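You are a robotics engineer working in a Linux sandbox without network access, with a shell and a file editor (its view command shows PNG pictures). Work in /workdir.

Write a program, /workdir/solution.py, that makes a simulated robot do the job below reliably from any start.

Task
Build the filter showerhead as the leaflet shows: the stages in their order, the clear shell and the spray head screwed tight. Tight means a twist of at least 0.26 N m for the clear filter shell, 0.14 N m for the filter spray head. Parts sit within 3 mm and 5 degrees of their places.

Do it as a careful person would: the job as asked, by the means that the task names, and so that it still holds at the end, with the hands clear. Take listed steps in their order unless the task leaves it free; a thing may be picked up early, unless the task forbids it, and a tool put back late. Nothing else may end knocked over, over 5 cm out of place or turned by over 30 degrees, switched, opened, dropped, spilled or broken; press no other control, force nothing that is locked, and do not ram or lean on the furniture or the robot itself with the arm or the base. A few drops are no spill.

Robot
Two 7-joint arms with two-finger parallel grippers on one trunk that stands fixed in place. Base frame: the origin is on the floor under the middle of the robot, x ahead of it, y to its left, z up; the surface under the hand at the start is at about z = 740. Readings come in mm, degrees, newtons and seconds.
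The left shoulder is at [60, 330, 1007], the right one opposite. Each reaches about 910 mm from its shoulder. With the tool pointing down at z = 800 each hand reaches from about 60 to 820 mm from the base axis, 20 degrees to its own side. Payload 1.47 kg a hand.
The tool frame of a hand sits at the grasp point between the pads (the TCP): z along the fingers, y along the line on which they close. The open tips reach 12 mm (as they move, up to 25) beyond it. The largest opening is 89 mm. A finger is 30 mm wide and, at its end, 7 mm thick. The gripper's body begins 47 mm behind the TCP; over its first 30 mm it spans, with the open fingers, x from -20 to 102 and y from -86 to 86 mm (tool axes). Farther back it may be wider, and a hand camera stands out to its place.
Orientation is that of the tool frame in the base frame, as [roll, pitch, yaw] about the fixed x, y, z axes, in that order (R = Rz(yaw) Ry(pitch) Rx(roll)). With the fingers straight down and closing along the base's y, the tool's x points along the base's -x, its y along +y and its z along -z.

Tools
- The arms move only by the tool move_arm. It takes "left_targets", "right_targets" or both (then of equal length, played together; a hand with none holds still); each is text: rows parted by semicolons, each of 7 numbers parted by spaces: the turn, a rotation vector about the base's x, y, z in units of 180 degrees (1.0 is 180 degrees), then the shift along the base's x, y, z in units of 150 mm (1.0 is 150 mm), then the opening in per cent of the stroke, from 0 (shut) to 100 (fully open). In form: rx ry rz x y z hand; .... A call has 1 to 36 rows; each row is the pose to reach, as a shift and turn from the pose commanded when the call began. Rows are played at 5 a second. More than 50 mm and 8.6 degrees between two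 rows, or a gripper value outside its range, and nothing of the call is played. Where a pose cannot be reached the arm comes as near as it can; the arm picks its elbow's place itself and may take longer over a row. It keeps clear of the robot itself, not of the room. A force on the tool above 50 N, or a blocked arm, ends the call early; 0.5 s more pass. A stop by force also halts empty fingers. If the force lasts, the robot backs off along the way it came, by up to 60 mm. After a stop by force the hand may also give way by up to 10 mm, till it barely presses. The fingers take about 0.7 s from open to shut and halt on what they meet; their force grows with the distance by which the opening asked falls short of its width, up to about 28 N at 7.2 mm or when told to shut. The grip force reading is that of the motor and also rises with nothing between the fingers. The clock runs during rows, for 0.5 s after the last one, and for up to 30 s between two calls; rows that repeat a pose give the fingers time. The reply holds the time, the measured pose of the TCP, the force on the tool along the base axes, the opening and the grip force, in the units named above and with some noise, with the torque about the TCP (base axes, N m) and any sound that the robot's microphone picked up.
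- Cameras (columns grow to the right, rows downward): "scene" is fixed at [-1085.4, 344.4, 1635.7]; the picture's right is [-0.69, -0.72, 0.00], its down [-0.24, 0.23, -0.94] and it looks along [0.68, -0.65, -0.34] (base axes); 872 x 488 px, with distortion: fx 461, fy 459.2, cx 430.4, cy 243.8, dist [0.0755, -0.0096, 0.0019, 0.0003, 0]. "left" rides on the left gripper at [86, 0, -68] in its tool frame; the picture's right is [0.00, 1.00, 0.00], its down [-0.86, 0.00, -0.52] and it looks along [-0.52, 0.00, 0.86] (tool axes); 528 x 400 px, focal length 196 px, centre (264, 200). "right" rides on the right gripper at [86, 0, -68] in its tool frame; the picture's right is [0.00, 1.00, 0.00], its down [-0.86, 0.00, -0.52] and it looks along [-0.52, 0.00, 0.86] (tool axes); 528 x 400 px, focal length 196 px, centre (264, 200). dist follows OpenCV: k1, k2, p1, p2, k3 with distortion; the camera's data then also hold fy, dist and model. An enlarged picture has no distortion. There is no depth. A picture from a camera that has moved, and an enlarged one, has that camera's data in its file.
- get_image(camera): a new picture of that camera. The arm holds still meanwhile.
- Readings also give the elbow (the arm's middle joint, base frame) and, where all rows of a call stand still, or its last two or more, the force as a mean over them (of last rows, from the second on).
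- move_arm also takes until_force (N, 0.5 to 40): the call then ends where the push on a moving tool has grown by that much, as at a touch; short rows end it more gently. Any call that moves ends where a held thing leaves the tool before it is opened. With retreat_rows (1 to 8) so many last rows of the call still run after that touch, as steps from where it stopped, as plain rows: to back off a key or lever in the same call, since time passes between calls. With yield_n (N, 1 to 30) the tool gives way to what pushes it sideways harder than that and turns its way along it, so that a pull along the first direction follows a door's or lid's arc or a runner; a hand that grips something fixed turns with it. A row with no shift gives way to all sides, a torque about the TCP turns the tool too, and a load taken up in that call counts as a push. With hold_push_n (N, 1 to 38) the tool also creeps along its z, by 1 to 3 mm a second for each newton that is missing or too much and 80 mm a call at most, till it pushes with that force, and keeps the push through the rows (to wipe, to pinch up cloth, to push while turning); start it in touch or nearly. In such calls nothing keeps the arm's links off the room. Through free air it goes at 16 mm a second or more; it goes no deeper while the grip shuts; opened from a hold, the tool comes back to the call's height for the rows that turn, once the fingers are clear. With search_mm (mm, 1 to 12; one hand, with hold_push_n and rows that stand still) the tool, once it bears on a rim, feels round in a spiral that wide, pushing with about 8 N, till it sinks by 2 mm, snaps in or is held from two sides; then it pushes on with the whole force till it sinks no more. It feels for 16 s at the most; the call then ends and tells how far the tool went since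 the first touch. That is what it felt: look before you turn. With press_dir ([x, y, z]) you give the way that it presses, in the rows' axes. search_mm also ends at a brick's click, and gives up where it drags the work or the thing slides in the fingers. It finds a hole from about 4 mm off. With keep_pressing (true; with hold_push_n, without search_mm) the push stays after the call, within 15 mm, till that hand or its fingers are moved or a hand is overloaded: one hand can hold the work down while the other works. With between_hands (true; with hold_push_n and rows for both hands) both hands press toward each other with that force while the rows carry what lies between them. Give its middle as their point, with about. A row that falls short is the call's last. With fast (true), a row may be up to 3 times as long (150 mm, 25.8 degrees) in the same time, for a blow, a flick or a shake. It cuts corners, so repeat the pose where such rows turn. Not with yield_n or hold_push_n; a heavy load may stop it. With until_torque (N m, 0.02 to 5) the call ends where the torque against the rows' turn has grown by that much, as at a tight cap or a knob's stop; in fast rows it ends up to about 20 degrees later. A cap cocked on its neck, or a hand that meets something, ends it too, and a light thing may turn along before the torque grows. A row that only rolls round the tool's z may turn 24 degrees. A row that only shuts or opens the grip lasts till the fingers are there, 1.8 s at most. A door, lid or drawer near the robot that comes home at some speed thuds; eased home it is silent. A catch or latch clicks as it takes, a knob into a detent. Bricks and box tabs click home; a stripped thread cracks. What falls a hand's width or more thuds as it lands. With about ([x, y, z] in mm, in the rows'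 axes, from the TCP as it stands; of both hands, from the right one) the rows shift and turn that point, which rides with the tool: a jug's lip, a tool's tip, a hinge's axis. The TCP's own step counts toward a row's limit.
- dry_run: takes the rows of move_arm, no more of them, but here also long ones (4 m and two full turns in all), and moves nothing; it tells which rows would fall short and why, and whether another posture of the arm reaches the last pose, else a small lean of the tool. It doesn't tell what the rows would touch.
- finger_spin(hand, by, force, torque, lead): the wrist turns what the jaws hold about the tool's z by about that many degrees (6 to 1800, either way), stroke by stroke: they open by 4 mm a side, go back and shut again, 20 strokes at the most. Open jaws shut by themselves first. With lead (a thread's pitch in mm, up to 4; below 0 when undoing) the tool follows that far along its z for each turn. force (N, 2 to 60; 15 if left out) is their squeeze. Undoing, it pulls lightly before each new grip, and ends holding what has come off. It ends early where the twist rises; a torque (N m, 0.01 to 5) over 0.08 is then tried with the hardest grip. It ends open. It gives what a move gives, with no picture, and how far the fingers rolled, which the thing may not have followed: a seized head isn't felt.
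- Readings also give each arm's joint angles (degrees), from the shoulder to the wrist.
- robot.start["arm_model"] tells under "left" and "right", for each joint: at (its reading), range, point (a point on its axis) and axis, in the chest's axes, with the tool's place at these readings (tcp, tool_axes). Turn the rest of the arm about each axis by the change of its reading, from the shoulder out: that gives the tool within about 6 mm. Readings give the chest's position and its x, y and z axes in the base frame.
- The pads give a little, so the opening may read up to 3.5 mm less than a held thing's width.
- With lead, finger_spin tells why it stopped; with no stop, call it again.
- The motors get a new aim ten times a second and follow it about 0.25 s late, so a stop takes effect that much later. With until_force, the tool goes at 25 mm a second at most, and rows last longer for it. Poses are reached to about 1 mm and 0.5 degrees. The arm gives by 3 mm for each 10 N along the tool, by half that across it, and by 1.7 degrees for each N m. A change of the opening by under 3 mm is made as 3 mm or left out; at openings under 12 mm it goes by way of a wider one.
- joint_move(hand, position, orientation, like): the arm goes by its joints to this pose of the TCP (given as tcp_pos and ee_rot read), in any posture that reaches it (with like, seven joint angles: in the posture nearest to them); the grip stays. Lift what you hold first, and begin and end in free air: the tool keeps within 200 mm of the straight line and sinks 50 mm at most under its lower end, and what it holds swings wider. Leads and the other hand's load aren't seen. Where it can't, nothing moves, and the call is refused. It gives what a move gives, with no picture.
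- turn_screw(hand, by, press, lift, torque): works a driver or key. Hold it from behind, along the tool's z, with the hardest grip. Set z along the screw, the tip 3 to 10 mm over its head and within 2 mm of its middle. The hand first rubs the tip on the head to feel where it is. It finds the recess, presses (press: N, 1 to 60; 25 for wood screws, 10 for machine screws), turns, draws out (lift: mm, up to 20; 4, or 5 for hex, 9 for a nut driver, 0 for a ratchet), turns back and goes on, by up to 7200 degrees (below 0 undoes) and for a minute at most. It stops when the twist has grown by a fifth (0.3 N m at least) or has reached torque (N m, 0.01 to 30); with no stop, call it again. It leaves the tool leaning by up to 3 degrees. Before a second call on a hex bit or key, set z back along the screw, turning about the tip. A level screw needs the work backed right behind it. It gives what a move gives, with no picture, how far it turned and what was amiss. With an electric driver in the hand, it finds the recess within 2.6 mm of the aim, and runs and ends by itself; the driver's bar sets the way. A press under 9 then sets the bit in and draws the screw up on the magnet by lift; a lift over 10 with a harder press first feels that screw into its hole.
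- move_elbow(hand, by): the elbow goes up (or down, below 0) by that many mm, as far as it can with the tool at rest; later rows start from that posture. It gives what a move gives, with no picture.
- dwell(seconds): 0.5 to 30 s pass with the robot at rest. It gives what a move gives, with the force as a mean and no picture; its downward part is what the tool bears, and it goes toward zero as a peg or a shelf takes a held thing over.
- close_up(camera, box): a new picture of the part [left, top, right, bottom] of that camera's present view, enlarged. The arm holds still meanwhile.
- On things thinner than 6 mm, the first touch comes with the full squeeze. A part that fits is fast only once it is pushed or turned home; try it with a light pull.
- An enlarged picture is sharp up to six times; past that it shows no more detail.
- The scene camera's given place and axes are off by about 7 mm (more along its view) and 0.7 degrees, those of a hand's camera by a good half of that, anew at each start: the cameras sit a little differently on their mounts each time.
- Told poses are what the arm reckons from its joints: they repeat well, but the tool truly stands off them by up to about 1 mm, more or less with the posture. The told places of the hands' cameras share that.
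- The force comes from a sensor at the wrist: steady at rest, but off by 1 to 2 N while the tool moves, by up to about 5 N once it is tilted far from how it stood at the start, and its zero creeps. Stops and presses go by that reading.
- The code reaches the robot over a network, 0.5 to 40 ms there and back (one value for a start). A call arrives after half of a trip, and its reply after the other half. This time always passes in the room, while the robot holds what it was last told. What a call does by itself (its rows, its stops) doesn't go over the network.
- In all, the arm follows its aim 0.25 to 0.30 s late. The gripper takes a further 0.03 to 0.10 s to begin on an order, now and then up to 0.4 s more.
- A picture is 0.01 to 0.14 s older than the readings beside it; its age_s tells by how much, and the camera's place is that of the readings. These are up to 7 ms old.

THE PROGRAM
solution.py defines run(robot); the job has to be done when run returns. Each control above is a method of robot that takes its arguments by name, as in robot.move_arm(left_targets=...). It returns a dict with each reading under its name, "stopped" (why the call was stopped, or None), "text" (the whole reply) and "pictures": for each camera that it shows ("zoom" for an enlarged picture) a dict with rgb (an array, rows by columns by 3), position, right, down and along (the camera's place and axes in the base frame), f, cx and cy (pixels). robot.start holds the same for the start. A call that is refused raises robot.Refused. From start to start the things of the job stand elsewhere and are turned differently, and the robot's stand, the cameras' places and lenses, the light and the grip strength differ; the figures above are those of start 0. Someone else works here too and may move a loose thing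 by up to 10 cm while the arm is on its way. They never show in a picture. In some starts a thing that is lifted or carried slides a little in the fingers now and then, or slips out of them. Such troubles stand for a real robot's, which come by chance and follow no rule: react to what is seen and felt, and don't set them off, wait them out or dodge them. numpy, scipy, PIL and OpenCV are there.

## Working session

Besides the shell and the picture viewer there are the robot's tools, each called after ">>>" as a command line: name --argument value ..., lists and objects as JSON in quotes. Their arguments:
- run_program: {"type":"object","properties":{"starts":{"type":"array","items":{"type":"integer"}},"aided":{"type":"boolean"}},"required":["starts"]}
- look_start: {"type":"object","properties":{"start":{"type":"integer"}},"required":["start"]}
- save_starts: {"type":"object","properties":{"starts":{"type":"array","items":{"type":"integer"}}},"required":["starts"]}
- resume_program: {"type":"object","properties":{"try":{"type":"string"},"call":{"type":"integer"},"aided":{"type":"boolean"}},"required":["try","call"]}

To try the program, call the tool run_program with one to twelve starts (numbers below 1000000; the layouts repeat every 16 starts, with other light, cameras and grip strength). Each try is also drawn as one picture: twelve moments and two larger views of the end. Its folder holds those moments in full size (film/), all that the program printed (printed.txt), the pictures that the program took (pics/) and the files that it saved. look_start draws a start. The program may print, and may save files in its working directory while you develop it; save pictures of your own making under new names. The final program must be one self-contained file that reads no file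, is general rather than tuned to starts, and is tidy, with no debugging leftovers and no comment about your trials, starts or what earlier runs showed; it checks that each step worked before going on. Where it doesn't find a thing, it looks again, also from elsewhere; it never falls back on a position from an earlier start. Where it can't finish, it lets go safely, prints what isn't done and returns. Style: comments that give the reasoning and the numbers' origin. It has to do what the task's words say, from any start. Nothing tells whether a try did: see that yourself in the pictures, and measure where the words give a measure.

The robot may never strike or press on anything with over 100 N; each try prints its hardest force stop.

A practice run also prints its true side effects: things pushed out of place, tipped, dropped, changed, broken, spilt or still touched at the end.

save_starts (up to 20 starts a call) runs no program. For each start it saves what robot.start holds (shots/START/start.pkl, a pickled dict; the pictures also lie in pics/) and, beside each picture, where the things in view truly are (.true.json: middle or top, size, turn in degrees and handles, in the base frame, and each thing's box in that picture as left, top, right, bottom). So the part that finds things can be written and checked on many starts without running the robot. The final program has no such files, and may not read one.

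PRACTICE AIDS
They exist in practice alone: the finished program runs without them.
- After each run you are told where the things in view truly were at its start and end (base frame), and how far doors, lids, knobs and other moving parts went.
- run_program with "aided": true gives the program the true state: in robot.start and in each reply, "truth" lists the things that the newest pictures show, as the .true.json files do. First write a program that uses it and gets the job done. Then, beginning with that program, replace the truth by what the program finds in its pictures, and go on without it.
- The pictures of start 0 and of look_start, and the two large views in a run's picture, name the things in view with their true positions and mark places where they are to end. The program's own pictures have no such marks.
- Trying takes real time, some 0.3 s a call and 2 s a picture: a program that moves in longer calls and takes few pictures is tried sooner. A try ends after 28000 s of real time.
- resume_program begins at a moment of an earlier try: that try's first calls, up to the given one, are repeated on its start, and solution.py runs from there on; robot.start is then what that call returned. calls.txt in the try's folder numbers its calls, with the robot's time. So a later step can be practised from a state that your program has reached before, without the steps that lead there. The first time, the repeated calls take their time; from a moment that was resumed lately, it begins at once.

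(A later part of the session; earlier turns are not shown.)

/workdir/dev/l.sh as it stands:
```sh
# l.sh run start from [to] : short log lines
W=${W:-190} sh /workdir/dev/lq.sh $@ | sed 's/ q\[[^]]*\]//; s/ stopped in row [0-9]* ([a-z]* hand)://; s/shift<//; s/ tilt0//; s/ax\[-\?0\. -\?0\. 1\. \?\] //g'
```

>>> run_program --starts '[411,1032,5021,500,501,502,503,505,506,508,510,511]' --aided false

```text
start 411: the program ran to its end; ended at 990 s after 585 calls; force stops 0; side effects: none; picture: runs/081_start411/film.png
truly, at the start (base frame, mm): shower filter base middle [294.0, -84.0, 809.0], turned -26.0 degrees; filter housing seal middle [359.0, 84.0, 757.0], turned -90.0 degrees; steel filter screen middle [359.0, 175.0, 758.0], turned -90.0 degrees; cotton filter stage middle [512.0, -214.0, 755.0], turned 38.0 degrees; copper filter stage middle [503.0, 284.0, 747.0], turned -125.0 degrees; carbon filter stage middle [287.0, 75.0, 755.0], turned 104.0 degrees; mineral filter stage middle [475.0, 104.0, 755.0], turned 76.0 degrees; steel filter screen middle [359.0, -255.0, 758.0], turned -90.0 degrees; flow restrictor middle [325.0, -24.0, 757.0], turned -178.0 degrees; clear filter shell middle [546.0, -24.0, 776.0], turned 90.0 degrees; filter spray head middle [573.0, 65.0, 780.0], turned -178.0 degrees; brown work board middle [444.0, -40.0, 752.0], turned -90.0 degrees; shower filter leaflet middle [751.0, 8.0, 873.0], turned -91.0 degrees
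truly, at the end (base frame, mm): shower filter base middle [469.0, -40.0, 809.0], turned -33.0 degrees; filter housing seal middle [470.0, -39.0, 780.0], turned -15.0 degrees; steel filter screen middle [469.0, -40.0, 794.0], turned -93.0 degrees; cotton filter stage middle [469.0, -40.0, 803.0], turned 34.0 degrees; copper filter stage middle [469.0, -40.0, 817.0], turned -128.0 degrees; carbon filter stage middle [469.0, -40.0, 831.0], turned 101.0 degrees; mineral filter stage middle [469.0, -40.0, 845.0], turned 42.0 degrees; steel filter screen middle [469.0, -40.0, 854.0], turned 70.0 degrees; flow restrictor middle [469.0, -40.0, 895.0], turned 179.0 degrees; clear filter shell middle [469.0, -40.0, 837.0], turned 91.0 degrees; filter spray head middle [469.0, -40.0, 916.0], turned 180.0 degrees
#478 The shell is tightened with 0.55 N m.
#581 The spray head is tightened with 0.33 N m.
#583 The showerhead is built.
585 calls 135 pictures 1481 s, cpu 86

start 1032: the program ran to its end; ended at 820 s after 459 calls; force stops 0; side effects: none; picture: runs/081_start1032/film.png
truly, at the start (base frame, mm): shower filter base middle [419.0, -40.0, 809.0], turned -90.0 degrees; filter housing seal middle [309.0, 84.0, 757.0], turned -90.0 degrees; steel filter screen middle [309.0, 175.0, 758.0], turned -90.0 degrees; cotton filter stage middle [309.0, -337.0, 747.0], turned -146.0 degrees; copper filter stage middle [536.0, 290.0, 747.0], turned -147.0 degrees; carbon filter stage middle [390.0, -198.0, 755.0], turned 32.0 degrees; mineral filter stage middle [412.0, 252.0, 747.0], turned -63.0 degrees; steel filter screen middle [309.0, -255.0, 758.0], turned -90.0 degrees; flow restrictor middle [364.0, -36.0, 757.0], turned 120.0 degrees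; clear filter shell middle [505.0, -50.0, 776.0], turned -70.0 degrees; filter spray head middle [486.0, 56.0, 780.0], turned -35.0 degrees; shower filter leaflet middle [719.0, -95.0, 873.0], turned -98.0 degrees; brown work board middle [394.0, -40.0, 752.0], turned -90.0 degrees
truly, at the end (base frame, mm): shower filter base middle [419.0, -40.0, 809.0], turned -93.0 degrees; filter housing seal middle [419.0, -40.0, 780.0], turned -15.0 degrees; steel filter screen middle [419.0, -40.0, 854.0], turned -91.0 degrees; cotton filter stage middle [419.0, -40.0, 803.0], turned 179.0 degrees; copper filter stage middle [419.0, -41.0, 817.0], turned -150.0 degrees; carbon filter stage middle [419.0, -41.0, 831.0], turned 30.0 degrees; mineral filter stage middle [419.0, -40.0, 845.0], turned -65.0 degrees; flow restrictor middle [419.0, -40.0, 895.0], turned 27.0 degrees; clear filter shell middle [419.0, -40.0, 837.0], turned 93.0 degrees; filter spray head middle [419.0, -40.0, 916.0], turned -46.0 degrees
#353 The shell is tightened with 0.53 N m.
#455 The spray head is tightened with 0.26 N m.
#457 The showerhead is built.
459 calls 112 pictures 1348 s, cpu 74

start 5021: the program ran to its end; ended at 1008 s after 571 calls; force stops 0; side effects: none; picture: runs/081_start5021/film.png
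truly, at the start (base frame, mm): shower filter base middle [305.0, 77.0, 809.0], turned -93.0 degrees; filter housing seal middle [309.0, 184.0, 757.0], turned -90.0 degrees; steel filter screen middle [309.0, 275.0, 758.0], turned -90.0 degrees; cotton filter stage middle [508.0, -177.0, 755.0], turned -176.0 degrees; copper filter stage middle [526.0, 310.0, 755.0], turned -126.0 degrees; mineral filter stage middle [389.0, 290.0, 755.0], turned 119.0 degrees; steel filter screen middle [309.0, -155.0, 758.0], turned -90.0 degrees; clear filter shell middle [448.0, -43.0, 776.0], turned 165.0 degrees; filter spray head middle [465.0, 153.0, 780.0], turned -178.0 degrees; brown work board middle [394.0, 60.0, 752.0], turned -90.0 degrees; shower filter leaflet middle [682.0, -2.0, 873.0], turned -92.0 degrees
truly, at the end (base frame, mm): shower filter base middle [419.0, 60.0, 809.0], turned -93.0 degrees; filter housing seal middle [420.0, 60.0, 780.0], turned -109.0 degrees; steel filter screen middle [419.0, 60.0, 794.0], turned -165.0 degrees; cotton filter stage middle [419.0, 60.0, 803.0], turned 136.0 degrees; copper filter stage middle [419.0, 61.0, 817.0], turned -129.0 degrees; carbon filter stage middle [419.0, 60.0, 831.0], turned 88.0 degrees; mineral filter stage middle [419.0, 60.0, 845.0], turned 116.0 degrees; steel filter screen middle [419.0, 60.0, 854.0], turned -123.0 degrees; flow restrictor middle [419.0, 60.0, 895.0], turned 121.0 degrees; clear filter shell middle [419.0, 60.0, 837.0], turned -111.0 degrees; filter spray head middle [419.0, 60.0, 916.0], turned 30.0 degrees
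truly, parts that move: heated towel rail switch slides from 0 (shut) to 13 (open) mm: 0 at the start, 0 to 0 on the way, 0 at the end
#468 The shell is tightened with 0.55 N m.
#568 The spray head is tightened with 0.32 N m.
#570 The showerhead is built.
571 calls 127 pictures 1609 s, cpu 85

start 500: the program ran to its end; ended at 1173 s after 655 calls; force stops 0; side effects: none; picture: runs/081_start500/film.png
truly, at the start (base frame, mm): shower filter base middle [446.0, -40.0, 809.0], turned 58.0 degrees; filter housing seal middle [498.0, 59.0, 757.0], turned -89.0 degrees; steel filter screen middle [496.0, 149.0, 758.0], turned -89.0 degrees; cotton filter stage middle [695.0, -384.0, 747.0], turned 97.0 degrees; copper filter stage middle [728.0, -4.0, 755.0], turned -76.0 degrees; carbon filter stage middle [528.0, -51.0, 755.0], turned -95.0 degrees; mineral filter stage middle [571.0, 68.0, 755.0], turned -169.0 degrees; steel filter screen middle [504.0, -281.0, 758.0], turned -89.0 degrees; flow restrictor middle [431.0, -201.0, 757.0], turned -105.0 degrees; clear filter shell middle [654.0, -200.0, 776.0], turned -179.0 degrees; filter spray head middle [672.0, -84.0, 780.0], turned 10.0 degrees; brown work board middle [585.0, -64.0, 752.0], turned -89.0 degrees
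truly, at the end (base frame, mm): shower filter base middle [610.0, -64.0, 809.0], turned -32.0 degrees; filter housing seal middle [611.0, -64.0, 780.0], turned -92.0 degrees; steel filter screen middle [610.0, -65.0, 794.0], turned -95.0 degrees; cotton filter stage middle [611.0, -64.0, 803.0], turned 93.0 degrees; copper filter stage middle [611.0, -64.0, 817.0], turned -67.0 degrees; carbon filter stage middle [610.0, -64.0, 831.0], turned -174.0 degrees; mineral filter stage middle [610.0, -64.0, 845.0], turned -173.0 degrees; steel filter screen middle [610.0, -64.0, 854.0], turned -94.0 degrees; clear filter shell middle [610.0, -64.0, 837.0], turned 79.0 degrees; filter spray head middle [610.0, -64.0, 916.0], turned 128.0 degrees
truly, parts that move: heated towel rail switch slides from 0 (shut) to 13 (open) mm: 0 at the start, 0 to 0 on the way, 0 at the end
#504 The shell is tightened with 0.47 N m.
#651 The spray head is tightened with 0.26 N m.
#653 The showerhead is built.
655 calls 154 pictures 1745 s, cpu 104

start 501: the program ran to its end; ended at 957 s after 553 calls; force stops 0; side effects: none; picture: runs/081_start501/film.png
truly, at the start (base frame, mm): shower filter base middle [323.0, -137.0, 809.0], turned 119.0 degrees; filter housing seal middle [359.0, 35.0, 757.0], turned -90.0 degrees; steel filter screen middle [359.0, 125.0, 758.0], turned -90.0 degrees; cotton filter stage middle [438.0, -395.0, 747.0], turned -150.0 degrees; copper filter stage middle [529.0, 199.0, 747.0], turned 80.0 degrees; carbon filter stage middle [426.0, -170.0, 755.0], turned 9.0 degrees; mineral filter stage middle [430.0, 155.0, 755.0], turned 25.0 degrees; steel filter screen middle [359.0, -305.0, 758.0], turned -90.0 degrees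; flow restrictor middle [377.0, -28.0, 757.0], turned -120.0 degrees; clear filter shell middle [554.0, -167.0, 776.0], turned 110.0 degrees; filter spray head middle [529.0, 108.0, 780.0], turned -128.0 degrees; brown work board middle [444.0, -90.0, 752.0], turned -90.0 degrees; shower filter leaflet middle [732.0, -96.0, 873.0], turned -92.0 degrees
truly, at the end (base frame, mm): shower filter base middle [469.0, -90.0, 809.0], turned 87.0 degrees; filter housing seal middle [470.0, -89.0, 780.0], turned 9.0 degrees; steel filter screen middle [470.0, -90.0, 794.0], turned -69.0 degrees; cotton filter stage middle [469.0, -89.0, 803.0], turned -155.0 degrees; copper filter stage middle [469.0, -90.0, 817.0], turned -104.0 degrees; carbon filter stage middle [469.0, -89.0, 831.0], turned -10.0 degrees; mineral filter stage middle [469.0, -89.0, 845.0], turned 21.0 degrees; steel filter screen middle [469.0, -90.0, 854.0], turned -94.0 degrees; flow restrictor middle [469.0, -90.0, 895.0], turned -107.0 degrees; clear filter shell middle [469.0, -90.0, 837.0], turned -43.0 degrees; filter spray head middle [469.0, -89.0, 916.0], turned -130.0 degrees
#72 base: it isn't where it was.
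#448 The shell is tightened with 0.65 N m.
#550 The spray head is tightened with 0.34 N m.
#552 The showerhead is built.
553 calls 128 pictures 1493 s, cpu 84

start 502: the program ran to its end; ended at 971 s after 559 calls; force stops 0; side effects: none; picture: runs/081_start502/film.png
truly, at the start (base frame, mm): shower filter base middle [340.0, 6.0, 809.0], turned -81.0 degrees; filter housing seal middle [359.0, 85.0, 757.0], turned -90.0 degrees; steel filter screen middle [359.0, 175.0, 758.0], turned -90.0 degrees; cotton filter stage middle [578.0, -199.0, 755.0], turned -50.0 degrees; copper filter stage middle [507.0, 267.0, 747.0], turned 11.0 degrees; carbon filter stage middle [386.0, -134.0, 755.0], turned 153.0 degrees; mineral filter stage middle [477.0, 158.0, 755.0], turned 78.0 degrees; steel filter screen middle [359.0, -255.0, 758.0], turned -90.0 degrees; flow restrictor middle [438.0, -137.0, 757.0], turned -26.0 degrees; clear filter shell middle [566.0, -114.0, 776.0], turned -123.0 degrees; filter spray head middle [586.0, 222.0, 780.0], turned -98.0 degrees; brown work board middle [444.0, -40.0, 752.0], turned -90.0 degrees; shower filter leaflet middle [749.0, -10.0, 873.0], turned -93.0 degrees
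truly, at the end (base frame, mm): shower filter base middle [469.0, -40.0, 809.0], turned -93.0 degrees; filter housing seal middle [469.0, -40.0, 780.0], turned -38.0 degrees; steel filter screen middle [469.0, -40.0, 854.0], turned -85.0 degrees; cotton filter stage middle [470.0, -40.0, 803.0], turned 100.0 degrees; copper filter stage middle [469.0, -40.0, 817.0], turned 153.0 degrees; carbon filter stage middle [469.0, -40.0, 831.0], turned 110.0 degrees; mineral filter stage middle [470.0, -40.0, 845.0], turned 73.0 degrees; steel filter screen middle [469.0, -40.0, 794.0], turned -95.0 degrees; flow restrictor middle [469.0, -40.0, 895.0], turned 39.0 degrees; clear filter shell middle [469.0, -40.0, 837.0], turned 64.0 degrees; filter spray head middle [469.0, -40.0, 916.0], turned -100.0 degrees
#109 seal: row 11 (right hand): the held thing left the tool; the commanded pose is now the mea
#449 The shell is tightened with 0.61 N m.
#555 The spray head is tightened with 0.26 N m.
#557 The showerhead is built.
559 calls 137 pictures 1525 s, cpu 85

start 503: the program ran to its end; ended at 1050 s after 594 calls; force stops 0; side effects: none; picture: runs/081_start503/film.png
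truly, at the start (base frame, mm): shower filter base middle [410.0, -99.0, 809.0], turned 176.0 degrees; filter housing seal middle [459.0, 84.0, 757.0], turned -90.0 degrees; steel filter screen middle [459.0, 175.0, 758.0], turned -90.0 degrees; cotton filter stage middle [584.0, -214.0, 755.0], turned 146.0 degrees; copper filter stage middle [644.0, 143.0, 755.0], turned 143.0 degrees; carbon filter stage middle [376.0, -21.0, 753.0], turned -38.0 degrees; mineral filter stage middle [565.0, 113.0, 755.0], turned -95.0 degrees; steel filter screen middle [459.0, -255.0, 758.0], turned -90.0 degrees; flow restrictor middle [376.0, -269.0, 749.0], turned 75.0 degrees; clear filter shell middle [667.0, -61.0, 776.0], turned -7.0 degrees; filter spray head middle [602.0, 286.0, 772.0], turned 7.0 degrees; brown work board middle [544.0, -40.0, 752.0], turned -90.0 degrees
truly, at the end (base frame, mm): shower filter base middle [569.0, -40.0, 809.0], turned 147.0 degrees; filter housing seal middle [570.0, -40.0, 780.0], turned -110.0 degrees; steel filter screen middle [569.0, -40.0, 854.0], turned -94.0 degrees; cotton filter stage middle [569.0, -40.0, 803.0], turned 143.0 degrees; copper filter stage middle [569.0, -40.0, 817.0], turned 139.0 degrees; carbon filter stage middle [569.0, -40.0, 831.0], turned -133.0 degrees; mineral filter stage middle [569.0, -40.0, 845.0], turned -100.0 degrees; clear filter shell middle [569.0, -40.0, 837.0], turned -88.0 degrees; filter spray head middle [569.0, -40.0, 916.0], turned 6.0 degrees
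#478 The shell is tightened with 0.50 N m.
#588 The spray head is tightened with 0.26 N m.
#591 The showerhead is built.
594 calls 126 pictures 1570 s, cpu 86

start 505: the program ran to its end; ended at 963 s after 554 calls; force stops 0; side effects: none; picture: runs/081_start505/film.png
truly, at the start (base frame, mm): shower filter base middle [392.0, 34.0, 809.0], turned 56.0 degrees; filter housing seal middle [436.0, 175.0, 757.0], turned -88.0 degrees; steel filter screen middle [433.0, 266.0, 758.0], turned -88.0 degrees; cotton filter stage middle [533.0, -188.0, 755.0], turned -29.0 degrees; copper filter stage middle [704.0, 344.0, 747.0], turned 119.0 degrees; carbon filter stage middle [479.0, -19.0, 755.0], turned -76.0 degrees; mineral filter stage middle [553.0, 353.0, 747.0], turned -99.0 degrees; steel filter screen middle [448.0, -164.0, 758.0], turned -88.0 degrees; flow restrictor middle [481.0, -68.0, 757.0], turned 71.0 degrees; clear filter shell middle [646.0, 4.0, 776.0], turned 120.0 degrees; filter spray head middle [653.0, 175.0, 780.0], turned -21.0 degrees; brown work board middle [525.0, 54.0, 752.0], turned -88.0 degrees
truly, at the end (base frame, mm): shower filter base middle [551.0, 54.0, 809.0], turned 29.0 degrees; filter housing seal middle [551.0, 55.0, 780.0], turned -93.0 degrees; steel filter screen middle [551.0, 54.0, 854.0], turned -84.0 degrees; cotton filter stage middle [551.0, 55.0, 803.0], turned -3.0 degrees; copper filter stage middle [551.0, 54.0, 817.0], turned 113.0 degrees; carbon filter stage middle [551.0, 54.0, 831.0], turned -67.0 degrees; mineral filter stage middle [551.0, 55.0, 845.0], turned -105.0 degrees; steel filter screen middle [551.0, 55.0, 794.0], turned -93.0 degrees; flow restrictor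 middle [550.0, 54.0, 895.0], turned 71.0 degrees; clear filter shell middle [551.0, 54.0, 837.0], turned -80.0 degrees; filter spray head middle [551.0, 54.0, 916.0], turned -24.0 degrees
#446 The shell is tightened with 0.49 N m.
#550 The spray head is tightened with 0.32 N m.
#552 The showerhead is built.
554 calls 127 pictures 1545 s, cpu 86

start 506: the program ran to its end; ended at 912 s after 528 calls; force stops 0; side effects: none; picture: runs/081_start506/film.png
truly, at the start (base frame, mm): shower filter base middle [505.0, -43.0, 809.0], turned -83.0 degrees; filter housing seal middle [409.0, 184.0, 757.0], turned -90.0 degrees; steel filter screen middle [409.0, 275.0, 758.0], turned -90.0 degrees; cotton filter stage middle [485.0, -213.0, 753.0], turned 39.0 degrees; copper filter stage middle [624.0, 266.0, 755.0], turned -17.0 degrees; carbon filter stage middle [373.0, -79.0, 755.0], turned -25.0 degrees; mineral filter stage middle [499.0, 334.0, 753.0], turned 104.0 degrees; steel filter screen middle [409.0, -155.0, 758.0], turned -90.0 degrees; flow restrictor middle [396.0, -23.0, 757.0], turned 153.0 degrees; clear filter shell middle [627.0, 44.0, 776.0], turned 65.0 degrees; filter spray head middle [642.0, 362.0, 772.0], turned -166.0 degrees; brown work board middle [494.0, 60.0, 752.0], turned -90.0 degrees
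truly, at the end (base frame, mm): shower filter base middle [519.0, 60.0, 809.0], turned -93.0 degrees; filter housing seal middle [520.0, 60.0, 780.0], turned -95.0 degrees; steel filter screen middle [519.0, 60.0, 854.0], turned -93.0 degrees; cotton filter stage middle [519.0, 60.0, 803.0], turned 35.0 degrees; copper filter stage middle [519.0, 60.0, 817.0], turned -20.0 degrees; carbon filter stage middle [519.0, 59.0, 831.0], turned -26.0 degrees; mineral filter stage middle [519.0, 60.0, 845.0], turned 100.0 degrees; steel filter screen middle [519.0, 59.0, 794.0], turned -93.0 degrees; flow restrictor middle [519.0, 60.0, 895.0], turned 151.0 degrees; clear filter shell middle [519.0, 60.0, 837.0], turned -118.0 degrees; filter spray head middle [519.0, 60.0, 916.0], turned -168.0 degrees
truly, parts that move: heated towel rail switch slides from 0 (shut) to 13 (open) mm: 0 at the start, 0 to 0 on the way, 0 at the end
#417 The shell is tightened with 0.64 N m.
#524 The spray head is tightened with 0.36 N m.
#526 The showerhead is built.
528 calls 121 pictures 1412 s, cpu 72

start 508: the program ran to its end; ended at 1128 s after 653 calls; force stops 0; side effects: none; picture: runs/081_start508/film.png
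truly, at the start (base frame, mm): shower filter base middle [491.0, -80.0, 809.0], turned 139.0 degrees; filter housing seal middle [499.0, 56.0, 757.0], turned -90.0 degrees; steel filter screen middle [498.0, 146.0, 758.0], turned -90.0 degrees; cotton filter stage middle [647.0, -387.0, 747.0], turned 178.0 degrees; copper filter stage middle [678.0, 118.0, 755.0], turned -147.0 degrees; carbon filter stage middle [436.0, -229.0, 755.0], turned -109.0 degrees; mineral filter stage middle [580.0, 47.0, 755.0], turned 83.0 degrees; steel filter screen middle [502.0, -284.0, 758.0], turned -90.0 degrees; flow restrictor middle [582.0, -162.0, 757.0], turned -112.0 degrees; clear filter shell middle [666.0, -115.0, 776.0], turned 41.0 degrees; filter spray head middle [705.0, -14.0, 780.0], turned 127.0 degrees; brown work board middle [585.0, -68.0, 752.0], turned -90.0 degrees
truly, at the end (base frame, mm): shower filter base middle [610.0, -68.0, 809.0], turned 147.0 degrees; filter housing seal middle [611.0, -68.0, 780.0], turned -107.0 degrees; steel filter screen middle [610.0, -68.0, 794.0], turned -89.0 degrees; cotton filter stage middle [610.0, -68.0, 803.0], turned 158.0 degrees; copper filter stage middle [610.0, -68.0, 817.0], turned -151.0 degrees; carbon filter stage middle [610.0, -67.0, 831.0], turned -113.0 degrees; mineral filter stage middle [610.0, -67.0, 845.0], turned 79.0 degrees; steel filter screen middle [610.0, -68.0, 854.0], turned -93.0 degrees; clear filter shell middle [610.0, -68.0, 837.0], turned -80.0 degrees; filter spray head middle [610.0, -68.0, 916.0], turned -129.0 degrees
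#474 The shell is tightened with 0.53 N m.
#518 spray head: row 7 (left hand): the held thing left the tool; the commanded pose is now the
#650 The spray head is tightened with 0.29 N m.
#652 The showerhead is built.
653 calls 148 pictures 1764 s, cpu 111

start 510: the program ran to its end; ended at 969 s after 573 calls; force stops 0; side effects: none; picture: runs/081_start510/film.png
truly, at the start (base frame, mm): shower filter base middle [456.0, -64.0, 809.0], turned -76.0 degrees; filter housing seal middle [403.0, 82.0, 757.0], turned -89.0 degrees; steel filter screen middle [401.0, 172.0, 758.0], turned -89.0 degrees; cotton filter stage middle [489.0, -276.0, 755.0], turned -3.0 degrees; copper filter stage middle [586.0, 233.0, 753.0], turned -115.0 degrees; carbon filter stage middle [341.0, -234.0, 755.0], turned 35.0 degrees; mineral filter stage middle [493.0, 94.0, 755.0], turned -89.0 degrees; steel filter screen middle [410.0, -258.0, 758.0], turned -89.0 degrees; flow restrictor middle [375.0, -48.0, 757.0], turned -89.0 degrees; clear filter shell middle [613.0, -147.0, 776.0], turned 121.0 degrees; filter spray head middle [615.0, 13.0, 780.0], turned -152.0 degrees; brown work board middle [491.0, -41.0, 752.0], turned -89.0 degrees; shower filter leaflet middle [812.0, -107.0, 873.0], turned -82.0 degrees
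truly, at the end (base frame, mm): shower filter base middle [516.0, -40.0, 809.0], turned -92.0 degrees; filter housing seal middle [516.0, -41.0, 780.0], turned -110.0 degrees; steel filter screen middle [516.0, -40.0, 854.0], turned -92.0 degrees; cotton filter stage middle [515.0, -40.0, 803.0], turned -7.0 degrees; copper filter stage middle [516.0, -40.0, 817.0], turned -115.0 degrees; carbon filter stage middle [516.0, -40.0, 831.0], turned 31.0 degrees; mineral filter stage middle [516.0, -40.0, 845.0], turned -62.0 degrees; flow restrictor middle [516.0, -41.0, 895.0], turned -85.0 degrees; clear filter shell middle [516.0, -40.0, 837.0], turned 65.0 degrees; filter spray head middle [516.0, -40.0, 916.0], turned -109.0 degrees
truly, parts that move: heated towel rail switch slides from 0 (shut) to 13 (open) mm: 0 at the start, 0 to 0 on the way, 0 at the end
#461 The shell is tightened with 0.60 N m.
#569 The spray head is tightened with 0.26 N m.
#571 The showerhead is built.
573 calls 131 pictures 1533 s, cpu 76

start 511: the program ran to its end; ended at 943 s after 537 calls; force stops 0; side effects: none; picture: runs/081_start511/film.png
truly, at the start (base frame, mm): shower filter base middle [312.0, 15.0, 809.0], turned 27.0 degrees; filter housing seal middle [309.0, 135.0, 757.0], turned -90.0 degrees; steel filter screen middle [309.0, 225.0, 758.0], turned -90.0 degrees; cotton filter stage middle [339.0, -287.0, 747.0], turned -55.0 degrees; copper filter stage middle [485.0, 307.0, 747.0], turned -75.0 degrees; carbon filter stage middle [433.0, -125.0, 755.0], turned 142.0 degrees; mineral filter stage middle [392.0, 303.0, 747.0], turned -31.0 degrees; steel filter screen middle [309.0, -205.0, 758.0], turned -90.0 degrees; clear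 filter shell middle [496.0, 42.0, 776.0], turned 146.0 degrees; filter spray head middle [482.0, 191.0, 780.0], turned -114.0 degrees; shower filter leaflet middle [695.0, 13.0, 873.0], turned -84.0 degrees; brown work board middle [394.0, 10.0, 752.0], turned -90.0 degrees
truly, at the end (base frame, mm): shower filter base middle [419.0, 10.0, 809.0], turned 27.0 degrees; filter housing seal middle [420.0, 11.0, 780.0], turned -106.0 degrees; steel filter screen middle [419.0, 11.0, 854.0], turned -94.0 degrees; cotton filter stage middle [419.0, 10.0, 803.0], turned -61.0 degrees; copper filter stage middle [419.0, 10.0, 817.0], turned 115.0 degrees; carbon filter stage middle [419.0, 10.0, 831.0], turned 169.0 degrees; mineral filter stage middle [419.0, 11.0, 845.0], turned -36.0 degrees; steel filter screen middle [420.0, 10.0, 794.0], turned -95.0 degrees; clear filter shell middle [419.0, 10.0, 837.0], turned -66.0 degrees; filter spray head middle [419.0, 10.0, 916.0], turned -116.0 degrees
truly, parts that move: heated towel rail switch slides from 0 (shut) to 13 (open) mm: 0 at the start, 0 to 0 on the way, 0 at the end
#433 The shell is tightened with 0.52 N m.
#533 The spray head is tightened with 0.28 N m.
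#535 The showerhead is built.
537 calls 126 pictures 1451 s, cpu 83
```

```bash
cd /workdir/dev; cp -r src src_081; grep -E '^#[0-5] ' ../runs/081_start411/log.txt | cut -c1-220; cat k.sh; sh k.sh 81 500 500 | cut -c1-200 | head -50; for s in 500 503 508 511; do grep -iE 'STACK|PRINT' ../runs/081_start$s/log.txt | grep -i restrictor | cut -c1-200; done
```

```text
#0       __init__<__init__<__init__<_jinit l t0.0/0 p[ 532.   267.5 1012.4] w-0 tilt0 F[0. 0. 0.] T[0. 0. 0.] op88.8 g0.0 q[ -77   22   96  109  -23   75 -155]
#0       __init__<__init__<__init__<_jinit r t0.0/0 p[ 379.6  -94.8 1105.9] w-0 tilt0 F[0. 0. 0.] T[0. 0. 0.] op88.8 g0.0 q[  45  -15   -7  110   -2   85 -142]
#2       swing_to<swing_to<find_board<take_stock l t1.8/2 p[ 506.6  281.4 1050.9] w46 tilt15 F[0.  0.3 0.2] T[-0.02  0.01  0.02] op88.8 g0.1 q[ -36    8   42   94    2   93 -127]
#3       swing_to<swing_to<find_board<take_stock l t3.4/3 p[ 480.5  294.6 1088.6] w90 tilt28 F[-0.1  0.  -0.1] T[ 0.   -0.02  0.  ] op88.8 g0.0 q[ -11  -10    0  111   28   85 -104]
#4       swing_to<find_board<take_stock<prepare r t5.2/4 p[ 479.6 -295.5 1088.7] w90 tilt28 F[ 0.  -0.1 -0.2] T[0.01 0.01 0.  ] op88.8 g0.0 q[ -10  -10   -1  111   28   85 -104]
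#5       picture 0 find_board left
# k.sh run start from [to] : key lines
W=${W:-170} sh /workdir/dev/l.sh $@ | grep -E "${G:-ROUND|PLAN|PLACING|MOVE|INSPECT|THERE|HOLD|LOWERED|STACK|PRESS|SCREWED|PRINT|CRASH|CHAOS}" | sed 's/ | .*//; s/ yaw.*//'
#502 SCREWED shell left -0.58 zero 0.0 [0. 0.09 0.36 0.43 0.44 0.22 0.21 0.22 0.38 0.47] 
#504 PRINT The shell is tightened with 0.47 N m.
#506 STACK shell [-0.08 -0.79 0. ] [610.5 -63.5 781.8] ax[-0. -0.01 1. ] q0.76 True
#506 PRINT The shell is in its place.
#511 PLAN restrictor right 19 hold [0. 0. 35.] ax[0. 0. -1.] q0.00 winding 90 gap 31.4
#513 INSPECT restrictor [430.8 -201.1 747.9] q0.94 -> [430.6 -200.6 747.9] q0.97 
#517 THERE [0.16 -0.01 -0. ] [430.8 -200.6 747.9] q0.95 
#519 PLACING restrictor 10 winding 90 fall 0.0
#523 HOLD restrictor [610. -63.9 912.3] q0.95 -> [610.1 -64.3 912.5] q0.93
#527 LOWERED restrictor short -0.0 
#531 STACK restrictor [0.22 1.1 0.69] [610.5 -62.6 886.5] q0.96 True
#531 PRINT The restrictor is in its place.
#535 MOVE spray head [676. -289.1 762.3] ax[0. 0.97 0.26] q0.00
#536 PLAN spray head right 120 hold [38.4 0. -11.2] ax[-0.87 0. 0.5 ] q0.00 winding 105 gap 75.6
#538 INSPECT spray head [702.3 -143.4 812.5] ax[-0. -0. -1.] q0.74 -> [702.2 -144. 812.6] ax[-0. -0. -1.] q0.83 
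#541 THERE [-0.04 -0.01 0. ] [702.2 -144.1 812.6] ax[0. -0. -1.] q0.90 
#562 MOVE spray head [676. -257.7 747.8] q0.00
#563 PLAN spray head right 73 hold [-55.1 0. 26. ] ax[0.97 0. -0.26] q0.00 winding 90 gap 75.6
#565 INSPECT spray head [676. -289.1 762.3] ax[0. 0.97 0.26] q0.00 -> [675.6 -288.7 762.5] ax[0. 0.97 0.25] q0.91 
#570 THERE [0.18 -0.11 -0.08] [675.8 -288.9 762.4] ax[0. 0.97 0.24] q0.95 
#587 PLAN spray head right 14 hold [0. 0. 64.] ax[0. 0. -1.] q0.00 winding 90 gap 75.6
#589 INSPECT spray head [676. -258.4 747.7] q0.87 -> [675.8 -258.7 747.9] q0.91 
#593 THERE [0.22 0.21 -0.09] [676. -258.5 747.8] q0.87 
#595 PLACING spray head 10 winding 90 fall 0.0
#599 HOLD spray head [609.8 -63.6 923.5] q0.87 -> [610.5 -63.7 923.9] q0.94
#602 LOWERED spray head short 0.4 
#649 SCREWED spray head left -0.11 zero -0.03 [0.02 0.12 0.16 0.17 0.17 0.18 0.18 0.2 0.19 0.21 0.22 0.23 0.22 0.26] 
#651 PRINT The spray head is tightened with 0.26 N m.
#653 STACK spray head [0.08 -0.32 0.28] [610.4 -64. 884.1] q0.82 True
#653 PRINT The spray head is in its place.
#653 PRINT The showerhead is built.
#531 STACK restrictor [0.22 1.1  0.69] [610.5 -62.6 886.5] ax[-0. -0.  1.] q0.96  True
#531 PRINT The restrictor is in its place.
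#514 STACK restrictor [0.03 0.98 1.23] [569.1 -38.7 887.2] ax[-0.  0.  1.] q0.96  True
#514 PRINT The restrictor is in its place.
#501 STACK restrictor [0.02 1.02 0.32] [610.6 -66.2 886.1] ax[-0. -0.  1.] q0.96  True
#501 PRINT The restrictor is in its place.
#546 STACK restrictor [1.06 0.04 0.01] [611.6 -67.2 885.8] ax[-0.  0.  1.] q0.96  True
#546 PRINT The restrictor is in its place.
#459 STACK restrictor [0.66 0.98 0.31] [419.6  11.  886. ] ax[-0.01  0.    1.  ] q0.96  True
#459 PRINT The restrictor is in its place.
```

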